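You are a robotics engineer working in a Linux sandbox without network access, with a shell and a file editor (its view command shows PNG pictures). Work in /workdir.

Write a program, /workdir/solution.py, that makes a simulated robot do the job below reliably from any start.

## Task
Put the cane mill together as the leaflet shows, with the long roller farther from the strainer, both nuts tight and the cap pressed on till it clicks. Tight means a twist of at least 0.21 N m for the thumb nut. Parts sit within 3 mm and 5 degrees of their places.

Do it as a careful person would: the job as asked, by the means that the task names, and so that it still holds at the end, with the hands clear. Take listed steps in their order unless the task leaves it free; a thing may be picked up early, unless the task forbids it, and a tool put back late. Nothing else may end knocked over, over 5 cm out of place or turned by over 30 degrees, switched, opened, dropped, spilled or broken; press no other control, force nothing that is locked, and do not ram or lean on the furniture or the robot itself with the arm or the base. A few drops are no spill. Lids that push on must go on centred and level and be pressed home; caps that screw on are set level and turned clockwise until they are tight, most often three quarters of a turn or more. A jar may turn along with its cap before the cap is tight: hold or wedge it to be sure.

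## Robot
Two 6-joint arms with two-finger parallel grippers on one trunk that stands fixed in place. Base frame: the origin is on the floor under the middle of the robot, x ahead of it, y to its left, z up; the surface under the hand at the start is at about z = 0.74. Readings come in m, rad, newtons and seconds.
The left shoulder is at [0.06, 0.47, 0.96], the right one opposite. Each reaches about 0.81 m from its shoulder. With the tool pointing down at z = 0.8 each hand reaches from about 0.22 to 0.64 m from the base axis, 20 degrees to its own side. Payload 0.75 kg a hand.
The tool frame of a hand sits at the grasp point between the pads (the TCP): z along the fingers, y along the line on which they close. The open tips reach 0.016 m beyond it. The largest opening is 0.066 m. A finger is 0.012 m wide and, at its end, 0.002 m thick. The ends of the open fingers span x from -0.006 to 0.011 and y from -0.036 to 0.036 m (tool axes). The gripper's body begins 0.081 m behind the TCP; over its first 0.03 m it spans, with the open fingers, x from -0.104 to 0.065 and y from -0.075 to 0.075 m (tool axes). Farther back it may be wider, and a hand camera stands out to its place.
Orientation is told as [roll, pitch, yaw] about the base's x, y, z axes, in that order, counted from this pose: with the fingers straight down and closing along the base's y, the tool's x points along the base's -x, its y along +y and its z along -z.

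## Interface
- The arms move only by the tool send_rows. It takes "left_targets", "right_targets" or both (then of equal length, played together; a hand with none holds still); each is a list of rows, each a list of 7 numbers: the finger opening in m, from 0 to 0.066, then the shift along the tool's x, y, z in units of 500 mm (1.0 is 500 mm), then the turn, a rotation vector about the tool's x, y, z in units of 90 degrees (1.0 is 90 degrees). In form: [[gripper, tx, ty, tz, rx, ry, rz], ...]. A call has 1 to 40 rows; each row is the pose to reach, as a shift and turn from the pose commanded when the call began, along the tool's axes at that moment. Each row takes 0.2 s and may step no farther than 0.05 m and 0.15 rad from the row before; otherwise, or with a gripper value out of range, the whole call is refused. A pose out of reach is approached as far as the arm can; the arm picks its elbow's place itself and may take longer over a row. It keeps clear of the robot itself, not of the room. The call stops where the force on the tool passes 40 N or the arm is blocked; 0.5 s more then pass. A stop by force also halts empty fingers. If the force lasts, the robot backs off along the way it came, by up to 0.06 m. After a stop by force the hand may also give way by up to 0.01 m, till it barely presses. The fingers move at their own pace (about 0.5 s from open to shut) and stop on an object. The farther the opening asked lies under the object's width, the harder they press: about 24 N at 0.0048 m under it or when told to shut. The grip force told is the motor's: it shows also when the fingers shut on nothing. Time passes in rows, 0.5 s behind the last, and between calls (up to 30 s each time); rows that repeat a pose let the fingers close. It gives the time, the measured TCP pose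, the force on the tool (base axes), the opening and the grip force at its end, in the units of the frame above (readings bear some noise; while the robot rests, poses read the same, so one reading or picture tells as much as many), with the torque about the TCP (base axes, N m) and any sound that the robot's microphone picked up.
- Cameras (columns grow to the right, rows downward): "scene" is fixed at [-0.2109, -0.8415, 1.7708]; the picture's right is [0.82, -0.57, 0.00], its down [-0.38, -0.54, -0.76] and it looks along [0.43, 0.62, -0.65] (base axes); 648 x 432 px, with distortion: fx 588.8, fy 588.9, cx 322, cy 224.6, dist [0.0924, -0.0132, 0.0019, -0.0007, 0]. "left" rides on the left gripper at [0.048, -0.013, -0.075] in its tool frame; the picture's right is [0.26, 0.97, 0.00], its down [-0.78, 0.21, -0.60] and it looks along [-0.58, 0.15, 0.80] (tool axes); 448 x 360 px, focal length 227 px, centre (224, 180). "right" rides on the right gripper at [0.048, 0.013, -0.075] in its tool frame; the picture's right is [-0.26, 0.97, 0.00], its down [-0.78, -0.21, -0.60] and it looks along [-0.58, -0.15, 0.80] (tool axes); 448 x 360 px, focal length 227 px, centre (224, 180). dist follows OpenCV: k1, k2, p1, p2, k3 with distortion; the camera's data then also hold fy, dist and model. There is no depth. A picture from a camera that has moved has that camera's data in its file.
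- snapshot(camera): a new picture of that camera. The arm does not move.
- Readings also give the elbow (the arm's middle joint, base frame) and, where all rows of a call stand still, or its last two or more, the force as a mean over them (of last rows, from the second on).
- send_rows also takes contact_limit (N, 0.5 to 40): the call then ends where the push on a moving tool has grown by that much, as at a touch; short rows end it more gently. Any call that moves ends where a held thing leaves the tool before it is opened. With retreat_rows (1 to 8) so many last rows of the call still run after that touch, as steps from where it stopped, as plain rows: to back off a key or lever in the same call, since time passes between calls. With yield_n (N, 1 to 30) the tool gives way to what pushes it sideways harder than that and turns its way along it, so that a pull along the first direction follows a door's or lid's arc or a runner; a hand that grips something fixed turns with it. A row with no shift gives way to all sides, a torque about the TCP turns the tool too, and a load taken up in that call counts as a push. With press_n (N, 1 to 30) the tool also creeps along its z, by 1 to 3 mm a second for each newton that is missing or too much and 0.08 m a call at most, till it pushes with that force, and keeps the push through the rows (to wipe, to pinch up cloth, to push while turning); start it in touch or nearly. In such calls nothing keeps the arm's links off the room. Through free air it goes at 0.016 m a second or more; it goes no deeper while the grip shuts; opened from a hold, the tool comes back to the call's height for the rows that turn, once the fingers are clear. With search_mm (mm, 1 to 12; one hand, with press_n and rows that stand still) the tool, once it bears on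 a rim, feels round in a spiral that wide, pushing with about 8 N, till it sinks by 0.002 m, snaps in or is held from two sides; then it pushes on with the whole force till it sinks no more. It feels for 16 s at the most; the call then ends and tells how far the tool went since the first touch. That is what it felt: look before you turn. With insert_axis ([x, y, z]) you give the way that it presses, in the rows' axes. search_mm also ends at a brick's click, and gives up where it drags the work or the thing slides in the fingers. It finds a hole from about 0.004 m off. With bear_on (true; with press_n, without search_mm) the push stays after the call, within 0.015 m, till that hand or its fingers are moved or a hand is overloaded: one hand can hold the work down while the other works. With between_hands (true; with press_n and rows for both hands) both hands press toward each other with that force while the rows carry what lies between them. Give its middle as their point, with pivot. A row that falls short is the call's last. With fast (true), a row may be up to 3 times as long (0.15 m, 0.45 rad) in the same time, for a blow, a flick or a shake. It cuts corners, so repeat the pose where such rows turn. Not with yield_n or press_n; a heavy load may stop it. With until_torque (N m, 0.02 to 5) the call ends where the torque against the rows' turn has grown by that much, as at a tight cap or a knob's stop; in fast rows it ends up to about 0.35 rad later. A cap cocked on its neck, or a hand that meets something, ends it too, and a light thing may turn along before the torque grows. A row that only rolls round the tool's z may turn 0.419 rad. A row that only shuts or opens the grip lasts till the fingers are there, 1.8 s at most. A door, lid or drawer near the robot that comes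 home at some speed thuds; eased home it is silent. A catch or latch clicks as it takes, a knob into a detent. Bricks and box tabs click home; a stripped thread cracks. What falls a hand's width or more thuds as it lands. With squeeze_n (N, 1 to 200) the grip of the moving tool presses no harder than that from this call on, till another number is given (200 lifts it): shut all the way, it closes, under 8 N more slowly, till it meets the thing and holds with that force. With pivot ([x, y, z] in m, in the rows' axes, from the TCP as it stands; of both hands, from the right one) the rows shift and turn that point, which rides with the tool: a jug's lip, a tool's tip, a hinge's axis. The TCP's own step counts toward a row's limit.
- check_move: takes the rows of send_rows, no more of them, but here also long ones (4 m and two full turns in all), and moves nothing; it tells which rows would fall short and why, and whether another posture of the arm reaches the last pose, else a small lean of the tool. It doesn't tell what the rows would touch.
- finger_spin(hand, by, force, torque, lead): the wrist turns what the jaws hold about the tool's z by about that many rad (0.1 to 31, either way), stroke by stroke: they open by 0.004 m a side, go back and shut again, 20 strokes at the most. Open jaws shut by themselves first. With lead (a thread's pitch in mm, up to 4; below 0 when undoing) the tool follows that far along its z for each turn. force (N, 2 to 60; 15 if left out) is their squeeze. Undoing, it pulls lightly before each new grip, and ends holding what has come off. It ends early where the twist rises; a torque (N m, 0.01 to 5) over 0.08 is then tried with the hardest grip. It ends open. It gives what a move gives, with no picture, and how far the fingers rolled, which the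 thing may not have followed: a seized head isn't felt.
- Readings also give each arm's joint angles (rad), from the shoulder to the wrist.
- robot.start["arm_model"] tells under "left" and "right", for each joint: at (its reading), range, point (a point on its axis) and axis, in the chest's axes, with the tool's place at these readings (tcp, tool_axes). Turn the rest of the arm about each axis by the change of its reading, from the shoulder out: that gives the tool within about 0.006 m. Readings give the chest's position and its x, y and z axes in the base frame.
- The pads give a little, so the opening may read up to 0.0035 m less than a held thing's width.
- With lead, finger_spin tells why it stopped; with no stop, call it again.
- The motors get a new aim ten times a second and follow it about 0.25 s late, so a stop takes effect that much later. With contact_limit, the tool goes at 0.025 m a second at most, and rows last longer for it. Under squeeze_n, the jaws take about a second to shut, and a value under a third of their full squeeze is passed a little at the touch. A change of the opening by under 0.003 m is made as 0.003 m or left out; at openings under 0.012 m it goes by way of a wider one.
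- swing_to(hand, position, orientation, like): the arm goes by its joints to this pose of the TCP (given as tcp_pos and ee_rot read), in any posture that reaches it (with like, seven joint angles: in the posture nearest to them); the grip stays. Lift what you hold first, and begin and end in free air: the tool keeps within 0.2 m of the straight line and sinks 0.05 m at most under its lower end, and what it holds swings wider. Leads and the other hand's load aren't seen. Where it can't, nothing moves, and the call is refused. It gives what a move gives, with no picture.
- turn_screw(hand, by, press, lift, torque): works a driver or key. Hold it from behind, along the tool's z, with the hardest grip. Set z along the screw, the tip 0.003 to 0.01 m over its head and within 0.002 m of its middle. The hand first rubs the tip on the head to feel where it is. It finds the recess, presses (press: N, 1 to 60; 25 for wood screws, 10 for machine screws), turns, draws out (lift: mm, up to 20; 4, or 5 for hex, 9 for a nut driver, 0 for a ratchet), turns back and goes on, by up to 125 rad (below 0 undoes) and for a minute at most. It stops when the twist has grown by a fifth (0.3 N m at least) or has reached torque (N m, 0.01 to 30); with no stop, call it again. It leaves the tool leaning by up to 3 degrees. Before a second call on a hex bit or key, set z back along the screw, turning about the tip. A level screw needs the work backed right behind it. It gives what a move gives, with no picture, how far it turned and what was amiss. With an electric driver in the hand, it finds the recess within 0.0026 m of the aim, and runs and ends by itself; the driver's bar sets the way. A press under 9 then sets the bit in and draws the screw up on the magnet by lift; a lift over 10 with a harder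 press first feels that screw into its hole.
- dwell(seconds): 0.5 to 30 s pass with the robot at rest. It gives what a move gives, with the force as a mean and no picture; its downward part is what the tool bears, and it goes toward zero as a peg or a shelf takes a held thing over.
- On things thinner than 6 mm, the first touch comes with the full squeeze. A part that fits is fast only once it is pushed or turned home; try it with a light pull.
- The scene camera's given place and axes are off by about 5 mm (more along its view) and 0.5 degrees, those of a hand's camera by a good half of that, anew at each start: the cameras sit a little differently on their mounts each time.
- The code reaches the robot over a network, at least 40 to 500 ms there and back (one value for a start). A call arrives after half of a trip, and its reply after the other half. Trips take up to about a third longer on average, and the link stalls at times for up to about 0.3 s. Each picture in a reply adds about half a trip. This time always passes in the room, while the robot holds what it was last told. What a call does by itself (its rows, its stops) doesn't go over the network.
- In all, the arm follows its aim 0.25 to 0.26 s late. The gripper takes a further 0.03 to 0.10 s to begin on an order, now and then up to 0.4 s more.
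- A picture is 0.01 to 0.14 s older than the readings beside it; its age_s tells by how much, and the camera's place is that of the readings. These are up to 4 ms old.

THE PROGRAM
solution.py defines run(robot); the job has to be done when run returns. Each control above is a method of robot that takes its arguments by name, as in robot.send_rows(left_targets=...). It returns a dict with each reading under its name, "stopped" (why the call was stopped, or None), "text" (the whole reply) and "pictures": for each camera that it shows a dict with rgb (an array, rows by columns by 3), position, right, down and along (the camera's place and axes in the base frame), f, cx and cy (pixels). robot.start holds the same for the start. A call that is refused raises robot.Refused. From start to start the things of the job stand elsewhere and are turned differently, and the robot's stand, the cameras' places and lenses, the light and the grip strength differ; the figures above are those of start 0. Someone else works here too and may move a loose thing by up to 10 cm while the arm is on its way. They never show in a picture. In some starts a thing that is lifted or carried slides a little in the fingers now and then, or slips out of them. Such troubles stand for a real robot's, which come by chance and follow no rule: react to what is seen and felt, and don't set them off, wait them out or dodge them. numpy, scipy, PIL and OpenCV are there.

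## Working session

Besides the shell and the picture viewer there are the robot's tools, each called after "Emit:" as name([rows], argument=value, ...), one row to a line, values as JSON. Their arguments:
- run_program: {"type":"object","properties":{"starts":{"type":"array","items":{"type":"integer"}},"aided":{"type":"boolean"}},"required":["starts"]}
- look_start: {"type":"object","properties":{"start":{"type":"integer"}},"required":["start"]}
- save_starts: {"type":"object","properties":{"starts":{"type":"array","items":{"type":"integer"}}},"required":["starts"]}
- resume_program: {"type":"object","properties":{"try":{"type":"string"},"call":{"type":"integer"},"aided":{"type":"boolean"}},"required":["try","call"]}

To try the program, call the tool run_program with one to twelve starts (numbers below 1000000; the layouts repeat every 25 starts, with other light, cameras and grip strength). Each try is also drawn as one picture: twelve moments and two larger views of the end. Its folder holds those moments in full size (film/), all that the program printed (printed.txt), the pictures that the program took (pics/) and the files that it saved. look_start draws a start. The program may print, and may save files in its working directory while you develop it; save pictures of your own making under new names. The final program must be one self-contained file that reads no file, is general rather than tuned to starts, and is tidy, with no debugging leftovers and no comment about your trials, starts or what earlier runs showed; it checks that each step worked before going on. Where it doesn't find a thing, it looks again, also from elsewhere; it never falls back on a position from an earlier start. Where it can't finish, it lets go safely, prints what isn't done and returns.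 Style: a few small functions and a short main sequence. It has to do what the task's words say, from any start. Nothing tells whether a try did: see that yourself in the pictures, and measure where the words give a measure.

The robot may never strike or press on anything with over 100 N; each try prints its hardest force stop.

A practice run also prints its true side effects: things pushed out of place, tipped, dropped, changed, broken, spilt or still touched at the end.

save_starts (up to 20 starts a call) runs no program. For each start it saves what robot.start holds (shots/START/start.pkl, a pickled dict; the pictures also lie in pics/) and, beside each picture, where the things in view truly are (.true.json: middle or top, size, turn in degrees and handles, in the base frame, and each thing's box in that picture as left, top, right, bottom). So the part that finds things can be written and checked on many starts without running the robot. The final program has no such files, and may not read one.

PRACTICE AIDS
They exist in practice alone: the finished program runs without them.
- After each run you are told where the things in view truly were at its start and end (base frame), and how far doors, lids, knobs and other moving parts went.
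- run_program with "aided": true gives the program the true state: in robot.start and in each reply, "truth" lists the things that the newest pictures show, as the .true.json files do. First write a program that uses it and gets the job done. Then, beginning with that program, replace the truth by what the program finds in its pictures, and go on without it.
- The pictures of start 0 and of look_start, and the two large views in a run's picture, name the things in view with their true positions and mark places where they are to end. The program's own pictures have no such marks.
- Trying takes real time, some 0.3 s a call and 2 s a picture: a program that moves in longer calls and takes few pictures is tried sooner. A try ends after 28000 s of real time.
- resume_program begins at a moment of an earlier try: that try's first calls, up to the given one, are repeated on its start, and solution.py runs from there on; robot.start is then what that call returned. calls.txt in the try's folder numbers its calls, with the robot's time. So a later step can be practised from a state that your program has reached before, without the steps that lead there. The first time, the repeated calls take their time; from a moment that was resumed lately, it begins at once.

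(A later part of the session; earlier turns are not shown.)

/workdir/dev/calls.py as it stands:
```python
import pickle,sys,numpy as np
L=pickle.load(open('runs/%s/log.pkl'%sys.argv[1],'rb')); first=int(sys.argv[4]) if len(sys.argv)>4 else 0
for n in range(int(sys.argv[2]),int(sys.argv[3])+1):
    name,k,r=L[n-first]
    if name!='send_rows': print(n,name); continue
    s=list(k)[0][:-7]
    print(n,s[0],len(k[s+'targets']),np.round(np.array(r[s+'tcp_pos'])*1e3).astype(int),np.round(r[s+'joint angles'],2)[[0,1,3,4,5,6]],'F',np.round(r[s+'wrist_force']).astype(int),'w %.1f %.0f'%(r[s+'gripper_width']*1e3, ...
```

```bash
cd /workdir && cat src/g_plan.py src/l_survey.py
```

```text
# ---------------------------------------------------------------- choosing grasps and carries

HEADINGS = 24
TILTS = (-48, -40, -30, -15, 0, 10, 20, 28, 35, 41, 47, 53, 60, 70, 80, 90)
FALLEN_TILTS, FROM_BELOW, FAR_TILTS = (*TILTS, -90, -75, -60, 105, 120), range(120, 241, 15), (-44, -40, *range(36, 60, 2))


class Grip:
    """A way to hold a part: where the fingertips end on it and its width there (mm), at which tilts and from which sides (degrees)."""

    def __init__(self, tips, width, tilts, sides=(0,), cost=0.0, inside=False):
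        self.width, self.opening, self.inside = width * MM, min(OPEN, (width + 12) * MM), inside
        tilt, heading = (angles.ravel() for angles in np.meshgrid(np.radians(tilts), np.radians(sides)))
        self.tools = np.array([pose(np.array(tips) * MM - axes @ PAD, axes) for axes in aimed(heading, tilt)])
        self.tools = raised(self.tools, 0.005 * (np.cos(tilt) + np.sign(np.cos(tilt) + 0.3) * np.abs(np.sin(tilt))))
        self.costs = cost + 0.2 * np.abs(wrap(tilt - 0.2, np.pi))


ROLLER_GRIPS = [Grip((0, 0, 50), 47.5, FALLEN_TILTS), Grip((0, 0, 84), 15.6, FALLEN_TILTS, cost=0.3)]
GRIPS = {
    "bush": [Grip((0, 0, 8.5), 31.5, FALLEN_TILTS), Grip((0, 0, 13), 31.5, FAR_TILTS, cost=1),
             Grip((0, 0, 10), 23.4, FROM_BELOW), Grip((0, 0, 17.5), 31.5, FROM_BELOW, cost=0.1)],
    "strainer": [Grip((0, 0, 27), 12, FALLEN_TILTS), Grip((0, 0, 33), 12, FAR_TILTS, cost=1),
                 Grip((0, 0, 16), 41, (105, -105, *FROM_BELOW), cost=0.3)],
    LONG: ROLLER_GRIPS,
    SHORT: ROLLER_GRIPS,
    "guide": [Grip((15, 0, 66), 52, FALLEN_TILTS, (0, 180)), Grip((15, 0, 72.5), 4, TILTS, (90, 270), 0.2),
              Grip((15, 0, 72), 52, range(44, 80, 3), (0, 180), 1)],
    "bridge": [Grip((0, 0, 1.5), 48, TILTS, (90,)), Grip((0, 0, 3), 33, (-20, -10, 0, 10, 20, 28, 35, 41, 47), cost=0.6, inside=True)],
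    "nut": [Grip((0, 0, 5), 30, FALLEN_TILTS), Grip((0, 0, 11), 30, FAR_TILTS, cost=1), Grip((0, 0, 14.5), 30, FROM_BELOW)],
    "gear": [Grip((0, 0, 12), 26, TILTS, range(0, 90, 15)), Grip((0, 0, 16), 26, FAR_TILTS, range(0, 90, 5), 1),
             Grip((0, 0, 10), 60.6, (90, 105, *FROM_BELOW), (0, 30, 60), 0.3)],
    "crank": [Grip((45, 0, 1.2), 16.6, TILTS, (0, 180)), Grip((106.9, 0, 30), 21.2, TILTS, range(0, 360, 15), 1)],
    "cap": [Grip((0, 0, 4), 24.4, FALLEN_TILTS), Grip((0, 0, 10), 24.4, FAR_TILTS, cost=1), Grip((0, 0, 12), 24.4, FROM_BELOW)],
}
SYMMETRY = {"guide": 1, "crank": 1, "bridge": 2, "gear": 4}


def spins(T, count):
    return T @ np.array([pose(yaw=2 * np.pi * k / count) for k in range(count)])


def turns_of(kind, T, count=3 * HEADINGS):
    """The poses in which a part fills the same room as in T; so many of them if it is round."""
    return spins(T, SYMMETRY.get(kind, count))


def merits(arm, terrain, tools, opening, rise, most=1):
    """How well the arm reaches each tool pose from above and keeps clear there: 1 is well, under 0 not at all."""
    merit = np.minimum(arm.ease(arm.backward(tools)), arm.ease(arm.backward(raised(tools, rise))) + 0.15)
    merit = np.minimum(merit, most - 1.5 * np.abs(tools[:, 2, 1]))
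    near = np.flatnonzero(merit > -0.2)
    if len(near):
        merit[near] = np.minimum(merit[near], (arm.clearance(terrain, tools[near], gripper_balls(opening)) + 0.002) / 0.011)
    return merit


@functools.cache
def fitting(kind, grip, up):
    """Which of a grip's tool poses can come down on the part without touching it, when this direction of it points up."""
    T = pose([0, 0, TABLE_Z + 0.4], Rotation.align_vectors([UP], [up])[0].as_matrix())
    balls = BODY_BALLS if grip.inside else gripper_balls(grip.opening)
    return Terrain([SHAPES[kind].at(T)], (-0.24, -0.24), (320, 320)).clearance(T @ grip.tools, balls) > 0.002


def grasp_merits(arm, terrain, kind, grip, poses, rise=0.03, wanted=True):
    """The merit of each of a grip's tool poses (columns) with the part in each of these poses (rows)."""
    tools = poses[:, None] @ grip.tools
    sound = (np.abs(tools[..., 2, 1]) < 0.6) & (tools[..., 2, 2] < 0.1) & wanted
    for row in np.flatnonzero(sound.any(1)):
        sound[row] &= fitting(kind, grip, tuple(np.round(poses[row, 2, :3] * 20)))
    merit = np.full(sound.shape, -1.0)
    merit[sound] = merits(arm, terrain, tools[sound], grip.opening, rise)
    return merit


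Plan = collections.namedtuple("Plan", "score ease part arm grip tool start goal seat")


class Carries:
    """The best carry of a part from each of some starts (rows) to each of some goals (columns), which are a seat's or on the table.

    An overloaded shoulder must not have to rise for it.
    """

    def __init__(self, cell, part, starts, goals, seat=None):
        self.cell, self.part, self.starts, self.goals, self.seat, self.ways = cell, part, starts, goals, seat, []
        self.scores, self.picks = np.full((len(starts), len(goals)), -1.0), np.zeros((len(starts), len(goals)), int)
        self.terrain, (drop, rise, hover) = cell.terrain(part), heights_at(seat)
        for arm, grip in itertools.product(cell.arms, GRIPS[part.kind]):
            here, there = self.ends(arm, grip, [(starts, 0.03), (raised(goals, drop), rise - drop)])
            for k in np.flatnonzero((here.max(0) > 0) & (there.max(0) > 0)):
                first, last = arm.backward(starts @ grip.tools[k]), arm.backward(raised(goals, hover) @ grip.tools[k])
                steepest = np.where(arm.moment(first, WEIGHTS.get(part.kind, 0)) > SHOULDER_TORQUE - 0.3, first[:, 1], -9)
                worst = np.minimum(np.minimum.outer(here[:, k], there[:, k]), (last[:, 1] - steepest[:, None]) / 0.04)
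                bonus = 0.3 * np.exp(-grip.costs[k] / 0.3) + 0.1 * np.exp(-np.abs(first[:, None, 3] - last[:, 3]) / 2) + cell.whim()
                score = np.minimum(worst, 1 - 0.5 * grip.costs[k].clip(0, 1)) + 0.1 * np.add.outer(here[:, k], there[:, k])
                score = np.where(worst > 0, score + bonus * np.minimum(1, 2 * worst), -1)
                self.picks[score > self.scores] = len(self.ways)
                self.scores = np.maximum(self.scores, score)
                self.ways.append((here[:, k], arm, grip, grip.tools[k]))

    def ends(self, arm, grip, sides):
        """The grasps' merits at the starts and at the goals. Where there are many poses, only the likely grasps are judged."""
        found, wanted = {}, True
        for side in np.argsort([len(poses) for poses, _ in sides]):
            found[side] = grasp_merits(arm, self.terrain, self.part.kind, grip, *sides[side], wanted)
            worth = found[side].max(0) - 0.01 * grip.costs
            wanted = (worth > 0) & (np.argsort(np.argsort(-worth)) < 10 + 3000 // len(sides[1 - side][0]))
        return found[0], found[1]

    def hazard(self, plan):
        """What a heavy part risks on its way, as the arm cannot lift it freely."""
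        ghost = copy.copy(plan.arm)
        ghost.burden, ghost.width, ghost.q = WEIGHTS[plan.part.kind], plan.grip.width, plan.arm.readings_for(plan.start @ plan.tool)
        end = raised(plan.goal @ plan.tool, self.seat.rise if self.seat else 0)
        return max(ghost.route(end, self.terrain, SHAPES[plan.part.kind].at(inverse(plan.tool)), RUNGS[1:])[0] - 3, 0) / 20

    def best(self, scores):
        """The plan for the goal that scores best once its hazard is taken off, if any is left."""
        plans = []
        for goal in peaks(np.c_[self.goals[:, :2, 3], 0.05 * self.goals[:, :2, 0]], scores, 25):
            if all(plan.score < scores[goal] for plan in plans):
                start = self.scores[:, goal].argmax()
                eases, *way = self.ways[self.picks[start, goal]]
                plan = Plan(scores[goal], eases[start], self.part, *way, self.starts[start], self.goals[goal], self.seat)
                plans.append(plan._replace(score=plan.score - self.hazard(plan)) if self.part.kind in WEIGHTS else plan)
        return best_of(plans)


def best_of(plans):
    return max((plan for plan in plans if plan and plan.score > 0), key=lambda plan: plan.score, default=None)


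def heights_at(seat):
    """The heights over a goal from and to which the hand has to reach, and that at which a heavy part arrives."""
    return (seat.drop - 0.0025, seat.rise, 0.07 * (seat.kind in WEIGHTS)) if seat else (0.0, 0.03, 0.0)


def plan_direct(cell, part, seat):
    carries = Carries(cell, part, turns_of(part.kind, part.pose), cell.goals(seat), seat)
    return carries.best(carries.scores.max(0))


def plan_relay(cell, part, seat):
    """A carry to a free spot from which the seat can be reached, or toward one; a fallen part is turned as far upright as can be."""
    handy, count = (), SYMMETRY.get(part.kind, HEADINGS)
    for tilt in (0, 90, 105, 180) if tilt_of(part.pose) > 0.5 else (0,):
        spots = cell.spots(part, np.radians(tilt))
        if not len(spots):
            continue
        onward = Carries(cell, part, spots, cell.goals(seat), seat).scores.max(1)
        if tilt == 0:
            alike = np.c_[spots[:, :2, 3], np.rint(np.arctan2(spots[:, 1, 0], spots[:, 0, 0]) * HEADINGS / (2 * np.pi)) % (HEADINGS // count)]
            groups = np.unique(alike, axis=0, return_inverse=True)[1].ravel()
            onward = ndimage.maximum(onward, groups, np.arange(groups.max() + 1))[groups]
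            handy = np.unique(spots[onward > 0.7 * onward.max(), :2, 3], axis=0)
        if not len(handy):
            return None
        carries = Carries(cell, part, turns_of(part.kind, part.pose), spots)
        first = carries.scores.max(0)
        away = np.linalg.norm(spots[:, None, :2, 3] - handy, axis=2).min(1) + 0.1 * np.linalg.norm(spots[:, :2, 3] - part.pose[:2, 3], axis=1)
        scores = 0.3 * np.minimum(first, 0.8) + 0.7 * np.clip(onward, 0, 1) * np.clip(10 * first, 0, 1) + 0.3 * np.exp(-away / 0.15)
        plan = carries.best(scores * (first > 0))
        P(' relay', tilt, len(spots), 'first %.2f onward %.2f' % (first[scores.argmax()], onward[scores.argmax()]), plan and (round(plan.score, 2), mm(plan.goal[:2, 3])))  # dbg
        if plan:
            spot = np.abs(spots - plan.goal).sum((1, 2)).argmin()
            return plan._replace(score=max(0.75 * min(first[spot], onward[spot], plan.score), 0.02 * plan.score))
    return None


def shut_in(cell, part):
    """Whether a loose part will be hard to reach by its turn, with the mill built up in front of it."""
    turn = max(index for index, seat in enumerate(SEATS) if seat.kind == part.kind)
    terrain = Terrain([STAND, BASE.at(cell.mill)] + cell.fixtures + [SHAPES[seat.kind].at(cell.mill @ seat.place) for seat in SEATS[:turn]])
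    return turn > 4 and all(grasp_merits(arm, terrain, part.kind, grip, turns_of(part.kind, part.pose)).max() < 0.4
                            for arm in cell.arms for grip in GRIPS[part.kind])


def plan_ahead(cell, seat):
    """While the mill is still low, a carry that fetches a part out from behind it."""
    parts = [part for part in cell.parts if seat is SEATS[0] and cell.setbacks < 4 and shut_in(cell, part)]
    return best_of(plan_relay(cell, part, next(seat for seat in SEATS[5:] if seat.kind == part.kind)) for part in parts)


def choose(cell, seat):
    """The best next carry toward filling a seat. A part that has fallen into the mill goes first; one that is in the way is moved."""
    loose = cell.loose(seat.kind)
    for parts in ([part for part in loose if cell.on_mill(part)], loose):
        plan = best_of(plan_direct(cell, part, seat) for part in parts)
        if not plan or plan.score < 0.5:
            plan = best_of([plan] + [plan_relay(cell, part, seat) for part in parts])
        if plan:
            return plan
    raise Setback(f"no {seat.kind} is within reach")


# ---------------------------------------------------------------- taking stock

# Where each hand looks over the table from: its reach (m), its heading toward the middle, its tilt and its spin (degrees).
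LOOKOUTS = [(0.27, 12, -5, 0), (0.27, 52, -5, 0), (0.38, 70, 3, 0), (0.38, 44, 3, 0), (0.38, 16, 3, 0), (0.5, 28, 10, 0), (0.5, 54, 14, 0),
            (0.65, 56, 33, 170), (0.65, 34, 33, 170), (0.65, 10, 33, 170)]
# Views of one place: the distance (m), the heading against the straight way, the least tilt and the spin (rad).
MILL_VIEWS = [(0.3, 0.7, 0.25, 0.5), (0.27, 0, 0.3, 1), (0.26, 0, 0.45, 0), (0.27, 0, 0.3, -1), (0.3, -0.7, 0.25, -0.5), (0.36, 0, 0.6, 0)]
STEEP_VIEWS = [(0.26, 0.9, 0, 0), (0.26, 0, -0.3, 0), (0.26, -0.9, 0, 0), (0.26, -0.2, 0.1, 1.5), (0.26, 0, 0.1, 2.8)]
PLAINEST = ["bridge", "crank", "gear", "bush", "cap", "strainer", SHORT, LONG, "guide", "nut"]


def tour(cell, arm, tools):
    """Takes a picture from each tool pose, keeping above all that may stand on the table."""
    cell.use(arm)
    terrain, shots = Terrain([STAND, UNKNOWN] + cell.fixtures + cell.shapes()), []
    for T in tools:
        with contextlib.suppress(Setback):
            cell.travel(arm, T, terrain, rungs=RUNGS)
        shots.append(arm.snapshot())
    if arm.mount is arm.given_mount:
        find_mount(arm, [picture for picture, _ in shots])
    return [arm.view(*shot) for shot in shots]


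def look_round(cell, arm):
    tools, inward, swerve = [], -np.sign(arm.shoulder[1]), cell.dice.uniform(-0.15, 0.15) * (cell.mill is not None or cell.setbacks > 0)
    for reach, *angles in LOOKOUTS:
        heading, tilt, spin = np.radians(angles) * [inward, 1, inward] + [swerve, 0, 0]
        tools.append(pose(arm.shoulder * [1, 1, 0] + about(2, heading) @ [reach, 0, 1.03], aimed(heading, tilt) @ about(2, spin)))
    return tour(cell, arm, tools)


def look_closely(cell, arm, target, choices):
    terrain, (x, y, _), tools = Terrain([UNKNOWN] + cell.fixtures + cell.shapes()), arm.outward(pose(target)), []
    for distance, heading, tilt, spin in choices:
        axes = aimed(np.full(10, np.arctan2(y, x) + heading), tilt + 0.1 * np.arange(10)) @ about(2, spin)
        options = np.array([pose(target - R @ apply(arm.mount, unit(np.array([0, -0.3, 1])) * distance), R) for R in axes])
        options = raised(options, np.maximum(0.045 - terrain.clearance(options, gripper_balls(OPEN)), 0))
        tools += list(options[arm.ease(arm.backward(options)) > 0.4][:1])
    return tour(cell, arm, tools)


def nearest_arms(cell, place):
    return sorted(cell.arms, key=lambda arm: np.linalg.norm(place - arm.shoulder) - 0.08 * (arm is cell.busy))


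def find_bearings(cell):
    """Finds the mill and learns the arms' errors from it. Gives the views taken."""
    rounds = [look_round(cell, arm) for arm in cell.arms]
    mill, found = max(map(find_mill, rounds), key=lambda sight: sight[1])
    P('mill seen', mm(mill[:2, 3]), mm(yaw_of(mill)), found)  # dbg
    if found < 0.4:
        raise Setback("the mill is nowhere to be seen")
    views = sum(rounds + [look_closely(cell, arm, apply(mill, 0.05 * UP), MILL_VIEWS) for arm in cell.arms[::-1]], [])
    cell.mill = calibrate(cell.arms, views, mill)
    return views


def unexplained(cell, views):
    """The room as the views show it, with all known things faded."""
    volume = Volume(views, max(edge_points(shape)[:, 2].max() for shape in cell.shapes()) - TABLE_Z + 0.02)
    for shape, kind in zip(cell.shapes(), ["base"] + [part.kind for part in cell.parts]):
        volume.explain(shape, PAINT.get(kind, "steel"))
    if cell.table is None:
        cell.fixtures, cell.table = find_fixtures(volume, cell.mill)
    for shape in cell.fixtures:
        volume.explain(shape, "bronze")
    return volume


def identify(cell, views, seat=None):
    """Finds the missing parts in the views, first those that stand plainly upright. What is in doubt gets a closer look."""
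    volume, rollers = unexplained(cell, views), {LONG, SHORT} <= set(cell.missing())

    def find(room, kind, places, fallen):
        hints = [raised(T, height) for height in (0, 0.008) for T in cell.goals(seat)[:1]] if seat and seat.kind == kind else []
        return find_part(room, SHORT if rollers and kind == LONG else kind, cell.terrain(), sum(cell.shapes(), Shape()), places, fallen, hints)

    for fallen, least in ((False, 0.58), (False, 0.48), (True, 0.48), (True, 0.48)):
        for kind in sorted(cell.missing(), key=lambda kind: (fallen and kind not in ROLLERS, PLAINEST.index(kind))):
            T, found = find(volume, kind, cell.table, fallen)
            P(' found', kind, fallen, 'f %.2f' % found, mm(T[:3, 3]), round(np.degrees(tilt_of(T))))  # dbg
            if found > (0.3 if fallen else least):
                volume.explain(SHAPES[kind].at(T), PAINT.get(kind, "steel"))
            if fallen and 0.3 < found < 0.6:
                middle = edge_points(SHAPES[kind].at(T)).mean(0)
                closer = unexplained(cell, best_views(views, T, 3) + look_closely(cell, nearest_arms(cell, middle)[0], middle, STEEP_VIEWS))
                T, found = find(closer, kind, cell.table[np.linalg.norm(cell.table - middle[:2], axis=1) < 0.06], True)
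                P('  closer', 'f %.2f' % found, mm(T[:3, 3]), round(np.degrees(tilt_of(T))))  # dbg
            if found > least - FAINTNESS.get(kind, 0) * fallen:
                cell.parts.append(Part(kind, T))
    if rollers and len(both := cell.loose(LONG) + cell.loose(SHORT)) == 2:
        long = longest([part.pose for part in both], views, BASE.at(cell.mill))
        both[long].kind, both[1 - long].kind = LONG, SHORT


def survey(cell):
    views = find_bearings(cell)
    identify(cell, views)
    if cell.missing():
        identify(cell, sum((look_round(cell, arm) for arm in cell.arms), views[-12:]))
    places = np.array([part.pose[:2, 3] for part in cell.parts] + [cell.mill[:2, 3]])
    cell.area = np.maximum(places.min(0), [0.25, -0.5]), np.minimum(places.max(0), [0.58, 0.5])


def recheck(cell, views, place):
    """Follows the mill if it has moved, and forgets the loose parts near a place that are no longer there."""
    assembly, doubt = cell.assembly(), [0.004, 0.004, 0.001, 0.002, 0.002, 0.02]
    T, found, count = fit(assembly, cell.mill, best_views(views, cell.mill, 3), doubt, search=8)
    if count > 200 and found < 0.3 and (sight := find_mill(views))[1] > 0.45:
        T, found, count = fit(assembly, sight[0], best_views(views, sight[0], 3), doubt, search=8)
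    P(' recheck mill', mm(difference(T, cell.mill)), 'f %.2f' % found, count)  # dbg
    if count > 400 and found > 0.4 and np.linalg.norm(difference(T, cell.mill) / np.repeat([0.003, 0.02], 3)) > 1:
        change = pose([*T[:2, 3], TABLE_Z], yaw=yaw_of(T)) @ inverse(cell.mill)
        cell.mill = change @ cell.mill
        for part in cell.parts:
            part.pose = change @ part.pose if part.seat else part.pose
    for part in [part for part in cell.parts if not part.seat and np.linalg.norm((part.pose[:3, 3] - place)[:2]) < 0.12]:
        others = sum(cell.shapes(part), Shape())
        _, found, count = fit(SHAPES[part.kind], part.pose, best_views(views, part.pose, 3, others), [0.003] * 3 + [0.02] * 3, others, search=4)
        if count > 60 and found < 0.35:
            P(' gone', part.kind, found)  # dbg
            cell.parts.remove(part)


def look_about(cell, place, seat=None):
    """Brings what is known up to date near a place."""
    views, place = [], np.r_[place[:2], min(cell.terrain().heights(place[None])[0], TABLE_Z + 0.08)]
    for arm in nearest_arms(cell, place):
        views += look_closely(cell, arm, place, STEEP_VIEWS)
        if len(views) > 2:
            recheck(cell, views, place)
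            if cell.missing():
                identify(cell, views, seat)
            if not cell.missing():
                return
```

```bash
cd /workdir && cat src/c_parts.py && cat dev/seg.sh dev/aid.py | head -90; for s in 10 14 22; do echo == $s; grep -n -A14 "===== crank" runs/041_start$s/dbg.txt | tail -32 | cut -c1-190; done
```

```text
# ---------------------------------------------------------------- the mill and its parts (mm)

def square(half):
    return rectangle(-half, half, -half, half)


def star(n, radii, phases):
    angles = (np.arange(n)[:, None] + phases) * 2 * np.pi / n
    return np.c_[(radii * np.cos(angles)).ravel(), (radii * np.sin(angles)).ravel()]


def pair(shape, y):
    return shape.shifted(y=y) + shape.shifted(y=-y)


def toward_robot(shape, y, z):
    return shape.at(pose([0, y * MM, z * MM], rot([0, -np.pi / 2, 0])))


def roller_shape(square_end):
    return (turned((7.0, 0), (7.8, 1), (7.8, 17.1), (23.7, 17.1), (23.7, 77.3), (22.6, 82.2),
                   (7.8, 82.2), (7.8, 106.7))
            + loft(square(5.1), [(1, 106.7), (1, square_end)]))


LONG, SHORT = "long roller", "short roller"
SEAT_Y, POST_Y, DECK = 27, 92.1, 43.4
TRAY = rectangle(-74.5, 57.8, -115.2, 115.2)
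BASE = (loft(TRAY, [(1, 4.6), (1, 38.4)]) + loft(TRAY, [(1, 38.4), (1, DECK)]).blind()
        + loft(TRAY, [(1, 38.4), (1, 48.7)], solid=False)
        + (block(-74.5, -72.5, -115.2, 115.2, DECK, 48.7) + block(55.8, 57.8, -115.2, 115.2, DECK, 48.7)
           + pair(block(-74.5, 57.8, -1, 1, DECK, 48.7), 114.2)).blind()
        + bore(16.9, DECK).shifted(-46.2, -71.9) + toward_robot(turned((4.7, 74.5), (4.7, 96.2)), -71.9, 29.6)
        + pair(turned((19, DECK), (19, 57.7)) + bore(13.4, 57.7), SEAT_Y)
        + pair(turned((2.8, DECK), (2.8, 56.5), (1.4, 58.5)).shifted(-51), 27)
        + pair(turned((8.9, DECK), (8.9, 135.8), (3.8, 135.8), (3.8, 159.8), (2.8, 160.8)), POST_Y))
PIN = turned((2.5, 144.7), (2.5, 155.2))
SHAPES = {
    "bush": (turned((10, 0), (11.7, 2), (11.7, 10.7), (15.7, 10.7), (15.7, 17.8), (15.4, 18.5), (15, 19))
             + bore(8.8, 19)),
    "strainer": (turned((13.8, 0), (16.7, 11.8), (20.5, 11.8), (20.5, 14.3)) + bore(14.7, 14.3)
                 + turned((6, 25.9), (6, 38.6), (5, 39.6))),
    LONG: roller_shape(144.7) + PIN,
    SHORT: roller_shape(127.3),
    "guide": (block(-13, 17.1, -36.9, 36.9, 0, 5.2) + block(13.4, 17.1, -25.8, 25.8, 5.2, 79.5)
              + pair(bore(3.6, 5.2), 27) + toward_robot(turned((16.8, -13.4), (20.2, 3)), 0, 54.3)),
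    "bridge": block(-23.9, 23.9, -109.7, 109.7, 0, 10.6) + pair(bore(11.7, 10.6), 26.9) + pair(bore(4.6, 10.6), 91.9),
    "nut": (loft(star(10, [14.5, 15.4], [0, 0.5]), [(1, 5.8), (1, 16)], solid=False)
            + turned((7, 0), (7, 5.8), (14.4, 5.8), (14.4, 16)).blind() + bore(4.2, 16)),
    "gear": (loft(star(12, [21.5, 30.3, 30.3, 21.5], [-0.32, -0.094, 0.094, 0.32]), [(1, 0), (1, 9.8)], solid=False)
             + turned((22, 0), (22, 9.8)).blind() + turned((13, 9.8), (13, 21.8)) + mouth(square(5.7), 21.8)),
    "crank": (turned((13.2, 0), (13.2, 15.7)) + mouth(square(5.6), 15.7) + block(12, 113, -8.3, 8.3, 0, 7.4)
              + turned((6.6, 7.4), (10.6, 10.1), (10.6, 50.2), (6.9, 57.3)).shifted(106.9)),
    "cap": turned((12.2, 0), (12.2, 15.2), (10.4, 16.5)),
}

SHAFT_ENDS = {LONG: loft(square(5.1), [(1, 106.7), (1, 144.7)]) + PIN, SHORT: loft(square(5.1), [(1, 106.7), (1, 127.3)])}
HOLDER = block(-36, 36, -85, 85, 0, 24) + pair(bore(8.5, 24), 42)
LEAFLET = block(-12, 0, -220, 220, 0, 330).at(pose(rotation=about(1, 0.63)))
LEAFLET_FOOT = block(0, 12, -210, 210, 0, 4)
STAND = block(0, 168, -790, 790, 740, 843) + pair(turned((100, 843), (100, 1000)).shifted(60), 470)
UNKNOWN = block(170, 900, -700, 700, 740, 900)
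ROLLERS, WEIGHTS = (LONG, SHORT), {LONG: 6.0, SHORT: 6.0, "bridge": 2.6}
# By how much less of its outline a part may show than others do.
FAINTNESS = {LONG: 0.12, SHORT: 0.12}
#!/bin/bash
# seg.sh RUN_startS from to [width] [exclude]
awk -v a=$2 -v b=$3 '$1>=a && $1<=b' /workdir/runs/$1/dbg.txt | grep -v "#ck\|travel\|lift\|relay\|${5:-NOTHING}" | sed 's/the commanded pose is now the measured one.*//; s/  */ /g; s/\[ /[/g' | cut -c1-${4:-120}
def note(what, arm, v, kind, T, f, c):
    ROBOT.views.append(dict(what=what, call=getattr(v, 'call', ROBOT.n), side=arm.side, q=v.q, camera=v.camera, mount=arm.mount, errors=arm.errors, width=arm.width, kind=kind, T=T, f=f,
                            placed=[(p.kind, inverse(c.mill) @ p.pose) for p in c.parts if p.seat]))
def truth(part, near=None):
    T = [t for t in ROBOT.truth if NAMES.get(t['name']) == part.kind]
    if T:
        t = min(T, key=lambda t: np.linalg.norm(t['centre'] - (part.pose if near is None else near)[:3, 3])); P('  TRUTH', t['centre'], t['yaw'], t.get('tilt'), t['foot_top_z'])
class TimeUp(Exception): pass
def job(robot, minutes, setbacks=4, last=len(SEATS)):
    global MOST_SETBACKS, advance
    MOST_SETBACKS = setbacks; t0 = time.time(); st = resumed(); cell, first = (st['cell'], st['k']) if st else (Cell(robot), 0); plain = advance
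    def advance(cell, seat):
        if time.time() - t0 > 60 * minutes or os.path.exists('/workdir/dev/stop'): raise TimeUp
        if cell.area is not None: checkpoint('%d real %.0f' % (SEATS.index(seat), time.time() - t0), cell=cell, k=SEATS.index(seat)); robot.save()
        return plain(cell, seat)
    try:
        for k in range(first, last):
            if not fill(cell, SEATS[k]): print('FAILED', k, SEATS[k].kind); break
        else: print('ALL DONE')
    except TimeUp: print('time up at', k)
    withdraw(cell)
== 10
--
537:884 ===== crank left seat score 1.63 w 16.6 from [464.7  77.3 925. ] tilts [20, 20] t 2594.9
538-884  travel risk 0.5 70 3
539-888  see [-2.3 -0.4  0.7  2.5 -3.   2.6] f 0.79
540-890  see [ 0.2 -0.7 -1.1  7.5  3.1 -2. ] f 0.53
541-891  grasp err [ 0.2  0.2  0.2 -3.  -3.2 -8.5]
542-891   TRUTH [0.417, 0.065, 0.949] -170.0 7 [0.913, 0.984]
543-892  lift moment 7.6
544-894  hand [  0.6  -0.   -1.2 -27.3 -53.8   9. ] f 0.71 w 16.3
545-894  goal merit 1.45
546-894  travel risk 1.2 4 1
547-897  hand [ -0.7   0.5   0.6 -33.9 -11.    4.5] f 0.79 w 16.3
548-897   turn long roller [   0.     0.     0.    -2.4    4.2 -785.4] f 0.00 0 yaw -123
549-897   TRUTH [0.47, 0.077, 0.868] 10.0 0 [0.79, 0.945]
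550-897  mill [-0.9  0.5 -0.4] f 0.54 ERR [-0.5  3.1 48.6 22.6 -8.1 -1. ]
551-899   turn long roller [   0.     0.     0.    -4.5   -0.4 -785.4] f 0.00 0 yaw -123
--
585:971 ===== crank left seat score 0.27 w 21.2 from [362.9 381.4 766.2] tilts [40, 90] t 2825.6
586-973  travel risk 1.7 23 1
587-976  see [ -6.9   6.4  -0.3  -7.8 -20.  -13.8] f 0.01
588-976 SETBACK the crank is not where it was
589-991  recheck mill [-0.9 -1.7 -0.2 -1.7 -0.8  1.9] f 0.62 1461
590-991  found crank False f 0.30 [380.3  80.2 781.7] 0
591-991  found crank False f 0.30 [380.3  80.2 781.7] 0
592-991  found crank True f 0.46 [362.9  73.7 797. ] 94
593-1007   closer f 0.30 [464.6  76.8 918.5] 1
594-1007  found crank True f 0.31 [374.3 203.5 822.5] 166
595-1023   closer f 0.34 [463.4  77.3 918.4] 2
596-1031  recheck mill [-1.7 -0.4  1.1 -0.7 -0.5 -1.7] f 0.62 1702
597-1031  found crank False f 0.24 [472.6 179.1 781.3] 0
598-1031  found crank False f 0.24 [472.6 179.1 781.3] 0
599-1031  found crank True f 0.40 [473.3 182.1 795.5] 44
== 14
--
614:988 ===== crank left seat score 1.22 w 16.6 from [398.3  13.7 740. ] tilts [10, 10] t 1367.3
615-990  travel risk 0.4 31 3
616-993  see [ 2.  -0.5  1.3 -1.1  0.9 -2.9] f 0.82
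617-995  see [ 0.4  0.9 -1.7  7.   3.6 -0.3] f 0.72
618-997  grasp err [ 0.1  0.3 -1.3 -0.2  5.6  8.5]
619-997   TRUTH [0.37, -0.023, 0.769] -135.0 0 [0.74, 0.798]
620-998  lift moment 9.1
621-1000  hand [ -0.1   0.5   0.5 -23.3 -18.    6. ] f 0.74 w 16.7
622-1000  goal merit 0.43
623-1000  travel risk 1.8 40 5
624-1004  hand [ -0.3   0.4   0.5 -20.3  12.3  -4.6] f 0.73 w 16.7
625-1004   turn long roller [   0.     0.     0.     2.7   -4.6 -785.4] f 0.00 0 yaw -1
626-1004   TRUTH [0.52, 0.027, 0.868] 133.0 0 [0.79, 0.945]
627-1004  mill [ 0.6 -1.4  0.3] f 0.59 ERR [ 0.9  2.4 51.1 19.1 -4.2  2.3]
628-1006   turn long roller [   0.     0.     0.     2.    -5.3 -785.4] f 0.00 0 yaw -2
--
653:1044 ===== crank left seat score 1.73 w 16.6 from [513.1  29.2 926.5] tilts [24, 20] t 2733.4
654-1044  travel risk 0.5 51 3
655-1048  see [-4.2  3.2  4.3 -0.7  2.   1.8] f 0.74
656-1050  see [ 0.6 -1.3 -2.9 -1.3 -3.2 -1.5] f 0.53
657-1053  grasp err [ 1.3 -0.4  2.3  8.6  0.5 10.3]
658-1053   TRUTH [0.483, 0.069, 0.949] 133.0 8 [0.911, 0.987]
659-1054 SETBACK the crank is not in the fingers
660-1070  recheck mill [ 0.9 -0.7 -1.  -6.3  0.5  3.1] f 0.40 3645
661-1070  found crank False f 0.23 [515.   28.8 924.6] 4
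662-1070  found crank False f 0.23 [515.   28.8 924.6] 4
663-1070  found crank True f 0.23 [515.   28.8 924.6] 4
664-1070  found crank True f 0.23 [515.   28.8 924.6] 4
665-1087  recheck mill [ 0.9 -1.1 -1.2 -6.5  1.2  2.2] f 0.41 3892
666-1087  found crank False f 0.28 [ 563.  -174.4  791.6] 0
667-1087  found crank False f 0.28 [ 563.  -174.4  791.6] 0
== 22
668:1262 ===== crank right seat score 0.81 w 21.2 from [ 387.7 -159.7  737.2] tilts [35, 35] t 2989.2
669-1263  travel risk 0.4 44 1
670-1267  see [ 1.  -1.1  1.7 -6.9  0.2 -4.3] f 0.66
671-1269  see [ 0.2  0.8 -0.2  1.7 -1.9 -7.9] f 0.66
672-1270  grasp err [1.  0.  0.3 3.5 8.9 7.2]
673-1270   TRUTH [0.389, -0.216, 0.769] -88.0 0 [0.74, 0.798]
674-1271  lift moment 6.6
675-1273  hand [-1.4 -1.3 -0.  -3.  -1.4 -2. ] f 0.69 w 21.2
676-1273  goal merit 1.04
677-1273  travel risk 1.1 29 5
678-1276   turn long roller [ -0.2  -0.   -0.2   0.   -0.1 -12. ] f 0.70 41 yaw -37
679-1276   TRUTH [0.52, 0.077, 0.868] -34.0 0 [0.79, 0.945]
680-1276  mill [-1.8 -2.3 -0.2] f 0.60 ERR [-3.  -1.5 43.9 -6.3  3.   4.8]
681-1278   turn long roller [-0.2 -0.  -0.3  0.  -0.  17.3] f 0.61 27 yaw -36
682-1278   TRUTH [0.52, 0.077, 0.868] -34.0 0 [0.79, 0.945]
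--
705:1313 ===== crank right seat score 0.92 w 21.2 from [519.2  82.9 923.8] tilts [94, 90] t 3548.0
706-1315  travel risk 0.5 43 1
707-1319  see [  6.4  -6.3   5.4  -7.1   0.3 -62.6] f 0.41
708-1319 SETBACK the crank is not where it was
709-1334  recheck mill [ 0.4  1.5 -0.7  1.8 -0.1  2.5] f 0.41 4314
710-1334  found crank False f 0.30 [518.6  82.7 922.5] 2
711-1334  found crank False f 0.30 [518.6  82.7 922.5] 2
712-1334  found crank True f 0.30 [518.6  82.7 922.5] 2
713-1341   closer f 0.49 [557.3 105.1 844.6] 155
714-1341 #ck 13 real 5016
715-1341  relay 0 1580 first -1.00 onward 1.36 None
716-1341  relay 90 3513 first -1.00 onward -1.00 None
717-1341  relay 105 3481 first -1.00 onward 0.24 None
718-1341  relay 180 3162 first -1.00 onward -1.00 None
719-1341  relay 0 1580 first -1.00 onward 1.38 None
```

```bash
cd /workdir && for s in 7 8 15 17 10 14 22; do echo == $s; awk '/===== crank/{n++} n==1 && /sink|placed|SETBACK|TRUTH|=====|stand/' runs/041_start$s/dbg.txt | awk '/===== cap/{exit} {print}' | sed 's/  */ /g' | cut -c1-150 | tail -9; done; echo; for s in 7 8; do awk '/===== cap/{n++} n>=1' runs/041_start$s/dbg.txt | grep -v "travel\|TRUTH" | sed 's/  */ /g' | cut -c1-150 | head -24 | tail -14; done
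```

```text
== 7
728 ===== crank right seat score 1.19 w 16.6 from [ 295.2 -431.1 740.2] tilts [15, 15] t 1875.0
731 SETBACK the crank is not where it was
889 SETBACK the crank is nowhere to be seen
== 8
1035 TRUTH [0.251, -0.226, 0.769] 79.0 0 [0.74, 0.798]
1042 TRUTH [0.419, 0.128, 0.868] 116.0 0 [0.79, 0.945]
1044 TRUTH [0.419, 0.128, 0.868] 116.0 0 [0.79, 0.945]
1048 TRUTH [0.373, 0.099, 0.978] -151.0 2 [0.948, 1.007]
1049 sink 24.5 [[-0.2, -0.7, 20.8]] [ 3.2 5.3 24.2]
1051 TRUTH [0.373, 0.101, 0.966] -152.0 2 [0.935, 0.997]
1053 sink 14.0 [[1.2, 1.3, 15.8], [0.8, 0.6, -3.2]] [-16.6 16.8 13.7]
1057 placed [ 0.4 0.2 0.4 19.9 -27.9 20.2] f 0.58 0.77
1057 TRUTH [0.372, 0.102, 0.945] -152.0 4 [0.912, 0.978]
== 15
829 TRUTH [0.47, -0.023, 0.868] -122.0 0 [0.79, 0.945]
831 TRUTH [0.442, -0.068, 0.977] -121.0 0 [0.948, 1.006]
832 sink 24.5 [[0.9, 1.0, 22.6]] [-5.2 0.3 -6.7]
836 TRUTH [0.443, -0.067, 0.971] -121.0 0 [0.942, 1.0]
838 sink 14.0 [[1.1, 0.5, 15.0], [0.9, 0.6, 12.7]] [-24.9 10.2 -0.6]
841 sink 8.5 [[1.2, 0.8, 10.6], [1.0, 0.8, 6.7]] [-19.6 21.1 12.9]
843 sink 4.0 [[0.9, 1.0, 5.1], [1.1, 0.8, 2.7]] [-25.4 27.1 14.3]
846 placed [ 0.3 0.2 0.7 -9.4 -9. 14.2] f 0.61 0.62
846 TRUTH [0.442, -0.069, 0.945] -121.0 4 [0.912, 0.978]
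== 17
835 TRUTH [0.42, 0.027, 0.868] 30.0 0 [0.79, 0.945]
839 TRUTH [0.374, 0.0, 0.979] -150.0 1 [0.948, 1.009]
841 sink 24.5 [[0.1, 1.4, 27.4], [-1.2, 0.0, 19.3]] [-15.4 15.9 -17.1]
844 TRUTH [0.374, 0.001, 0.965] -150.0 1 [0.936, 0.995]
845 sink 14.0 [[0.4, 0.4, 13.2]] [-18.1 10.9 -20. ]
848 sink 8.6 [[0.9, 0.9, 12.0], [0.5, 1.0, 4.4]] [-27.6 17.8 -23.9]
849 sink 4.0 [[1.0, 1.5, 2.1]] [-26.7 16. -23.4]
852 placed [ -0.4 -0.4 2.5 25.1 -26.1 -41.1] f 0.65 0.72
852 TRUTH [0.373, 0.001, 0.945] -152.0 4 [0.911, 0.978]
== 10
857 sink 9.7 [[-0.1, 0.8, 14.4], [-0.7, 2.3, 11.8], [-0.7, 1.0, 9.1]] [ 1.1 -4. 21.7]
860 sink 4.0 [[-0.1, 1.8, 8.9], [-0.1, 2.5, 6.2], [0.0, 2.6, 4.9]] [ 1.2 -2.2 21.3]
863 placed [ 0.1 -0.2 7.1 101.6 -64.3 -42.8] f 0.54 0.76
863 TRUTH [0.417, 0.065, 0.949] -170.0 7 [0.913, 0.984]
863 stand over right 0.45 tilt 43
866 placed [ 0.3 -0.1 7. 3. 1.8 -0.1] f 0.76 0.85
866 TRUTH [0.417, 0.065, 0.949] -170.0 7 [0.913, 0.984]
866 stand over right 0.47 tilt 43
868 SETBACK the crank sits too high
== 14
951 TRUTH [0.52, 0.027, 0.868] 133.0 0 [0.79, 0.945]
953 TRUTH [0.52, 0.027, 0.868] 133.0 0 [0.79, 0.945]
953 TRUTH [0.482, -0.007, 0.976] -137.0 1 [0.947, 1.006]
954 sink 24.5 [[-1.0, 0.3, 19.3]] [-16.4 24.6 6.6]
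958 TRUTH [0.482, -0.007, 0.966] -137.0 1 [0.936, 0.997]
960 sink 14.0 [[0.6, 0.5, 17.9], [-1.5, 0.3, 9.1]] [-29.1 30.7 5.7]
963 TRUTH [0.52, 0.027, 0.868] 133.0 0 [0.79, 0.945]
966 TRUTH [0.478, -0.012, 0.952] -137.0 14 [0.907, 0.997]
967 SETBACK the crank does not go in
== 22
1287 sink 9.1 [[1.0, 1.0, 8.1]] [ 7.2 -2. -13.6]
1288 sink 4.0 [[0.7, 1.2, 2.5]] [ 5.2 -2.3 -15. ]
1291 placed [ 0. -0.6 4.4 -0.1 7.1 39.4] f 0.52 0.43
1291 TRUTH [0.49, 0.031, 0.948] -124.0 5 [0.913, 0.983]
1291 stand over left 0.39 tilt 28
1296 placed [-0.2 0.4 5.8 72.8 -5.4 -1.6] f 0.60 0.69
1296 TRUTH [0.49, 0.031, 0.948] -124.0 5 [0.913, 0.983]
1296 stand over left 0.68 tilt 28
1298 SETBACK the crank sits too high

975 lift moment 7.2
977 hand [-0.9 -1.4 -0.3 -4.5 24.4 1.6] f 0.76 w 23.7
977 goal merit 1.09
981 hand [ 0.5 -0.1 2.1 -6.5 -15.5 2.6] f 0.71 w 23.7
981 turn long roller [ 0.5 -0.4 0.1 -0.6 -0.2 -79.6] f 0.75 41 yaw -77
981 mill [-1.5 -0.3 -1.3] f 0.64 ERR [-3. -3.1 31.1 18.9 -1.3 -2.6]
983 turn long roller [ 0.3 -0.1 0.2 0.5 0.2 135.5] f 0.84 28 yaw -69
983 mill [-1.3 -0. -1.3] f 0.60 ERR [ 0.4 -1.6 17.9 14.9 -0.2 14.7]
985 centre [[-0.8, -0.5, 11.9], [0.3, 0.6, 12.0]] [ 5.1 0.1 47.7]
987 sink 7.5 [[1.3, 1.2, 8.8], [0.2, 0.6, 3.2]] [ 2. 0.9 49.9]
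988 hand [ 1. -0. -0.4 -10.6 73.6 3.8] f 0.82 w 23.7
989 lean 8 [6.48, 7.01, 14.3] 
990 cap [ 0. -0. 1.8 -51.3 43.4 49.6]
992 #ck 14 real 3332
1076 centre [[-1.1, 0.3, 13.3], [0.5, -0.7, 11.6], [1.5, -0.3, 11.4], [-0.1, -0.8, 11.5]] [ 5.3 -8.4 -89.9]
1078 sink 7.5 [[-1.0, 0.5, 9.7], [-0.6, -0.5, 5.0]] [ 0.8 -6.6 -95.7]
1080 lean 8 [7.07, 8.69, 4.63] 
1081 cap [ -1.2 -1.8 1.8 -4.4 -6.7 -112.4]
1083 #ck 14 real 3477
1083 stand over right 0.47 tilt 43
1086 placed [-0.9 0.2 1. 7.7 -1.8 -6.7] f 0.57 0.78
1091 HEARD ['heard: snap']
1091 lean 13 [6.02, 9.41, 21.35] ['heard: snap']
1092 leant [-0. 1. 1.5] [-1.2 0.5 0.2]
1095 placed [ -0.4 0.3 -0.9 16.6 13.9 -12.3] f 0.63 0.68
1100 lean 16 [6.91, 11.56, 21.95] 
1101 leant [ 2.2 -1. 2.4] [-0.2 -0.8 2.4]
1104 placed [ -0.6 0.4 -0.1 5.3 -0.6 -14.8] f 0.51 0.74
```

```bash
cd /workdir && dev/seg.sh 041_start14 935 990 150; echo ======; dev/seg.sh 041_start14 835 890 170
```

```text
936 placed [0.2 -0.2 -0.2 16.7 -8.7 -4.7] f 0.61 0.70
936 TRUTH [0.519, -0.027, 0.907] 2.0 0 [0.896, 0.918]
936 ===== crank right seat score 1.01 w 16.6 from [451.5 -220.7 739.7] tilts [20, 20] t 2468.3
940 see [4.3 0. 4.1 -0. -4.2 -6.2] f 0.85
942 see [-2.7 0.6 -3.9 -3.1 10.3 2.8] f 0.76
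944 grasp err [0.5 0.7 0.1 11.9 7.9 -10.3]
944 TRUTH [0.509, -0.228, 0.769] -7.0 0 [0.74, 0.798]
947 hand [0.1 -1.1 -0.4 22.6 6.3 0.6] f 0.82 w 16.7
947 goal merit 0.66
951 turn long roller [0. 0. 0. 7.6 -2.6 -785.4] f 0.00 0 yaw -2
951 TRUTH [0.52, 0.027, 0.868] 133.0 0 [0.79, 0.945]
951 mill [1. -0.4 0.3] f 0.66 ERR [0.1 -3.4 44.2 -14.3 2.7 10.3]
953 turn long roller [0. 0. 0. 11.4 -3.3 -785.3] f 0.00 0 yaw -2
953 TRUTH [0.52, 0.027, 0.868] 133.0 0 [0.79, 0.945]
953 mill [1.3 -0.2 0.1] f 0.66 ERR [0.2 -0. 29.3 -6.9 22.4 -2.8]
953 centre [] [-6.9 22.4 -2.8]
953 TRUTH [0.482, -0.007, 0.976] -137.0 1 [0.947, 1.006]
954 sink 24.5 [[-1.0, 0.3, 19.3]] [-16.4 24.6 6.6]
958 centre [[-0.4, -0.5, 15.5], [-0.4, 0.9, 25.4], [0.6, 0.2, 19.9]] [-14.3 19.8 2.2]
958 TRUTH [0.482, -0.007, 0.966] -137.0 1 [0.936, 0.997]
960 sink 14.0 [[0.6, 0.5, 17.9], [-1.5, 0.3, 9.1]] [-29.1 30.7 5.7]
961 wide 0.43 -> 0.64
961 hand [-2.5 0.4 -13.5 11.1 -324.1 -10.6] f 0.64 w 16.7
963 hand [-1.6 -0.4 0.6 7.7 -1.8 6.1] f 0.69 w 16.7
963 turn long roller [0. 0. 0. 11.4 0.9 -785.3] f 0.00 0 yaw -2
963 TRUTH [0.52, 0.027, 0.868] 133.0 0 [0.79, 0.945]
963 mill [1.1 -0.2 0.4] f 0.65 ERR [0.7 0.7 20. 199.1 -200.9 -19.6]
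966 centre [[0.4, 0.3, 24.7], [-1.1, -1.7, 19.1], [-1.0, -0.4, 20.4]] [201.8 -181.1 -2.6]
966 TRUTH [0.478, -0.012, 0.952] -137.0 14 [0.907, 0.997]
967 SETBACK the crank does not go in
967 goal merit 0.64
972 put down [397.2 12. 740. ] [1.1 1.7 1.1 6. -4.3 2. ]
988 recheck mill [-0.2 0.3 -1.2 -0.8 -0.3 4.1] f 0.57 4104
988 ===== crank left seat score 1.22 w 16.6 from [398.3 13.7 740. ] tilts [10, 10] t 1367.3
======
838 centre [[-2.9, -1.6, 23.0], [-1.5, -1.2, 23.8], [-0.7, -2.3, 22.4], [-2.4, -3.0, 24.5]] [-34.8 14.5 -71.9]
838 TRUTH [0.518, -0.03, 0.931] -34.0 3 [0.918, 0.944]
841 sink 18.6 [[0.4, -0.4, 22.0], [-0.3, 0.4, 21.1], [0.1, 0.7, 21.0]] [-26.7 -11.7 -53.2]
842 SETBACK the gear does not go in
842 goal merit 0.60
847 put down [360.8 -24.5 740. ] [2.1 0.6 -0.5 -1.9 -3.6 -6.4]
863 recheck mill [0.1 -0.4 -0.9 -6.2 -1.3 -7.6] f 0.60 4038
863 ===== gear right seat score 1.62 w 26.0 from [362.9 -24. 740. ] tilts [28, 28] t 2290.9
867 see [-0.3 -0.1 -1.1 5.1 3.6 0. ] f 0.72
869 see [0.1 -0.2 0.1 1.9 2.2 -0.4] f 0.69
870 grasp err [0.4 -0.1 -0.3 -4.4 -2.2 -3.1]
870 TRUTH [0.369, -0.025, 0.751] 0.0 0 [0.74, 0.762]
873 goal merit 1.07
876 turn short roller [0.4 -0.4 -0.1 -0.5 -0.2 402.7] f 0.65 52 yaw 84
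876 TRUTH [0.52, -0.027, 0.854] 83.0 0 [0.79, 0.917]
876 mill [-0.4 0.2 -0.6] f 0.55 ERR [-3.3 -5. 60.7 -7.8 9. -402.3]
879 turn short roller [0.1 -0.2 -0.3 0.1 0. 51.6] f 0.66 22 yaw 87
879 TRUTH [0.52, -0.027, 0.854] 83.0 0 [0.79, 0.917]
879 mill [-0.3 -0.3 -0.1] f 0.60 ERR [1.9 0.1 29.6 -9.9 9.4 25.1]
881 centre [[1.3, -0.5, 26.7], [0.1, 0.3, 24.1]] [-16.3 23.5 32. ]
881 TRUTH [0.52, -0.026, 0.931] -4.0 2 [0.919, 0.944]
883 sink 18.6 [[1.1, 1.1, 19.1], [0.5, 0.3, 16.2]] [-22.8 27. 42.4]
884 hand [-1. 0.1 -0.1 12.1 -97.6 25.7] f 0.64 w 26.3
885 sink 16.0 [[0.0, 0.0, 14.2]] [1. 0.8 -6.8]
886 turn gear [0.7 -0.1 0.4 0.2 0.1 15. ] f 0.67 65 yaw 164
886 TRUTH [0.52, 0.028, 0.907] 43.0 0 [0.896, 0.918]
886 mesh 7.4
886 SETBACK a pose is out of reach
886 goal merit 1.03
887 STOPPED stopped in row 7 (right hand): the arm was blocked; 
887 SETBACK stopped in row 7 (right hand): the arm was blocked; 
887 goal merit 1.03
890 hand [-2.6 -0.3 1.1 21.5 -144.3 18.7] f 0.65 w 26.3
```

```bash
cd /workdir && dev/seg.sh 041_start1 530 560 150; python dev/calls.py 041_start1 548 557
```

```text
532 sink 11.0 [[1.3, 2.5, 14.0], [1.3, 2.7, 13.9], [2.1, 2.6, 14.0]] [1.6 -11.9 -126.7]
534 mill [0.1 0.2 -0.7] f 0.69 ERR [-2.1 -2.9 14.5 -15.9 22.2 -169.3]
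538 centre [[-1.3, 0.6, 15.2], [-1.5, -0.5, 14.1], [-1.5, -0.8, 14.1], [-1.8, -1.7, 14.1]] [-12.6 3.2 -169.6]
538 TRUTH [0.525, 0.092, 0.909] -5.0 0 [0.901, 0.917]
541 sink 11.0 [[-0.9, 0.9, 17.1], [0.1, 0.5, 13.9], [1.9, 0.1, 14.1]] [6.3 -11.5 -174.8]
543 mill [0.4 0.4 -0.7] f 0.66 ERR [0.2 0.3 15. -11.5 16.6 -158. ]
547 centre [[3.7, 1.2, 20.0], [2.4, 1.7, 18.1], [3.0, -0.2, 15.2], [2.5, 1.3, 15.8]] [-4.3 7.2 -154.7]
547 TRUTH [0.53, 0.094, 0.911] -4.0 0 [0.903, 0.919]
549 sink 11.0 [[3.3, 2.0, 13.9], [5.8, -0.1, 9.9]] [-2.5 5.4 -163. ]
550 wide 0.53 -> 0.68
550 hand [0.3 -0.1 1.5 -3.5 77.5 4. ] f 0.68 w 27.7
552 stroke left 27 tilt 22
557 placed [0. -0.3 11.7 12.7 24. 1. ] f 0.58 0.22
557 TRUTH [0.535, 0.095, 0.898] -11.0 30 [0.881, 0.915]
557 SETBACK the nut is not in its seat
548 r 6 [521  94 920] [ 1.03  1.07  0.58 -0.8   0.8   1.11] F [2 5 6] w 27.7 29 
549 r 35 [524  92 916] [ 1.02  1.07  0.59 -0.81  0.8   1.12] F [-1 -4  3] w 27.7 29 
550 snapshot
551 r 3 [522  92 910] [ 1.02  1.07  0.6  -0.8   0.79  1.12] F [3 6 2] w 39.8 0 
552 r 6 [522  92 962] [ 1.02  1.06  0.45 -0.71  0.91  0.98] F [-2 -3 -3] w 39.8 0 
553 r 36 [ 305 -440 1076] [ 0.13 -0.52  2.02 -0.01  1.42  0.16] F [5 1 2] w 39.8 0 
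554 r 3 [ 303 -440 1075] [ 0.13 -0.52  2.02 -0.01  1.42  0.16] F [1 0 1] w 65.9 0 
555 l 26 [ 520  100 1000] [ 0.65  0.62  0.89  0.07  1.29 -0.01] F [-9  6 -3] w 65.5 0 
556 l 8 [522 100 943] [ 0.66  0.63  1.06  0.06  1.09 -0.02] F [1 0 2] w 65.5 0 
557 snapshot
```

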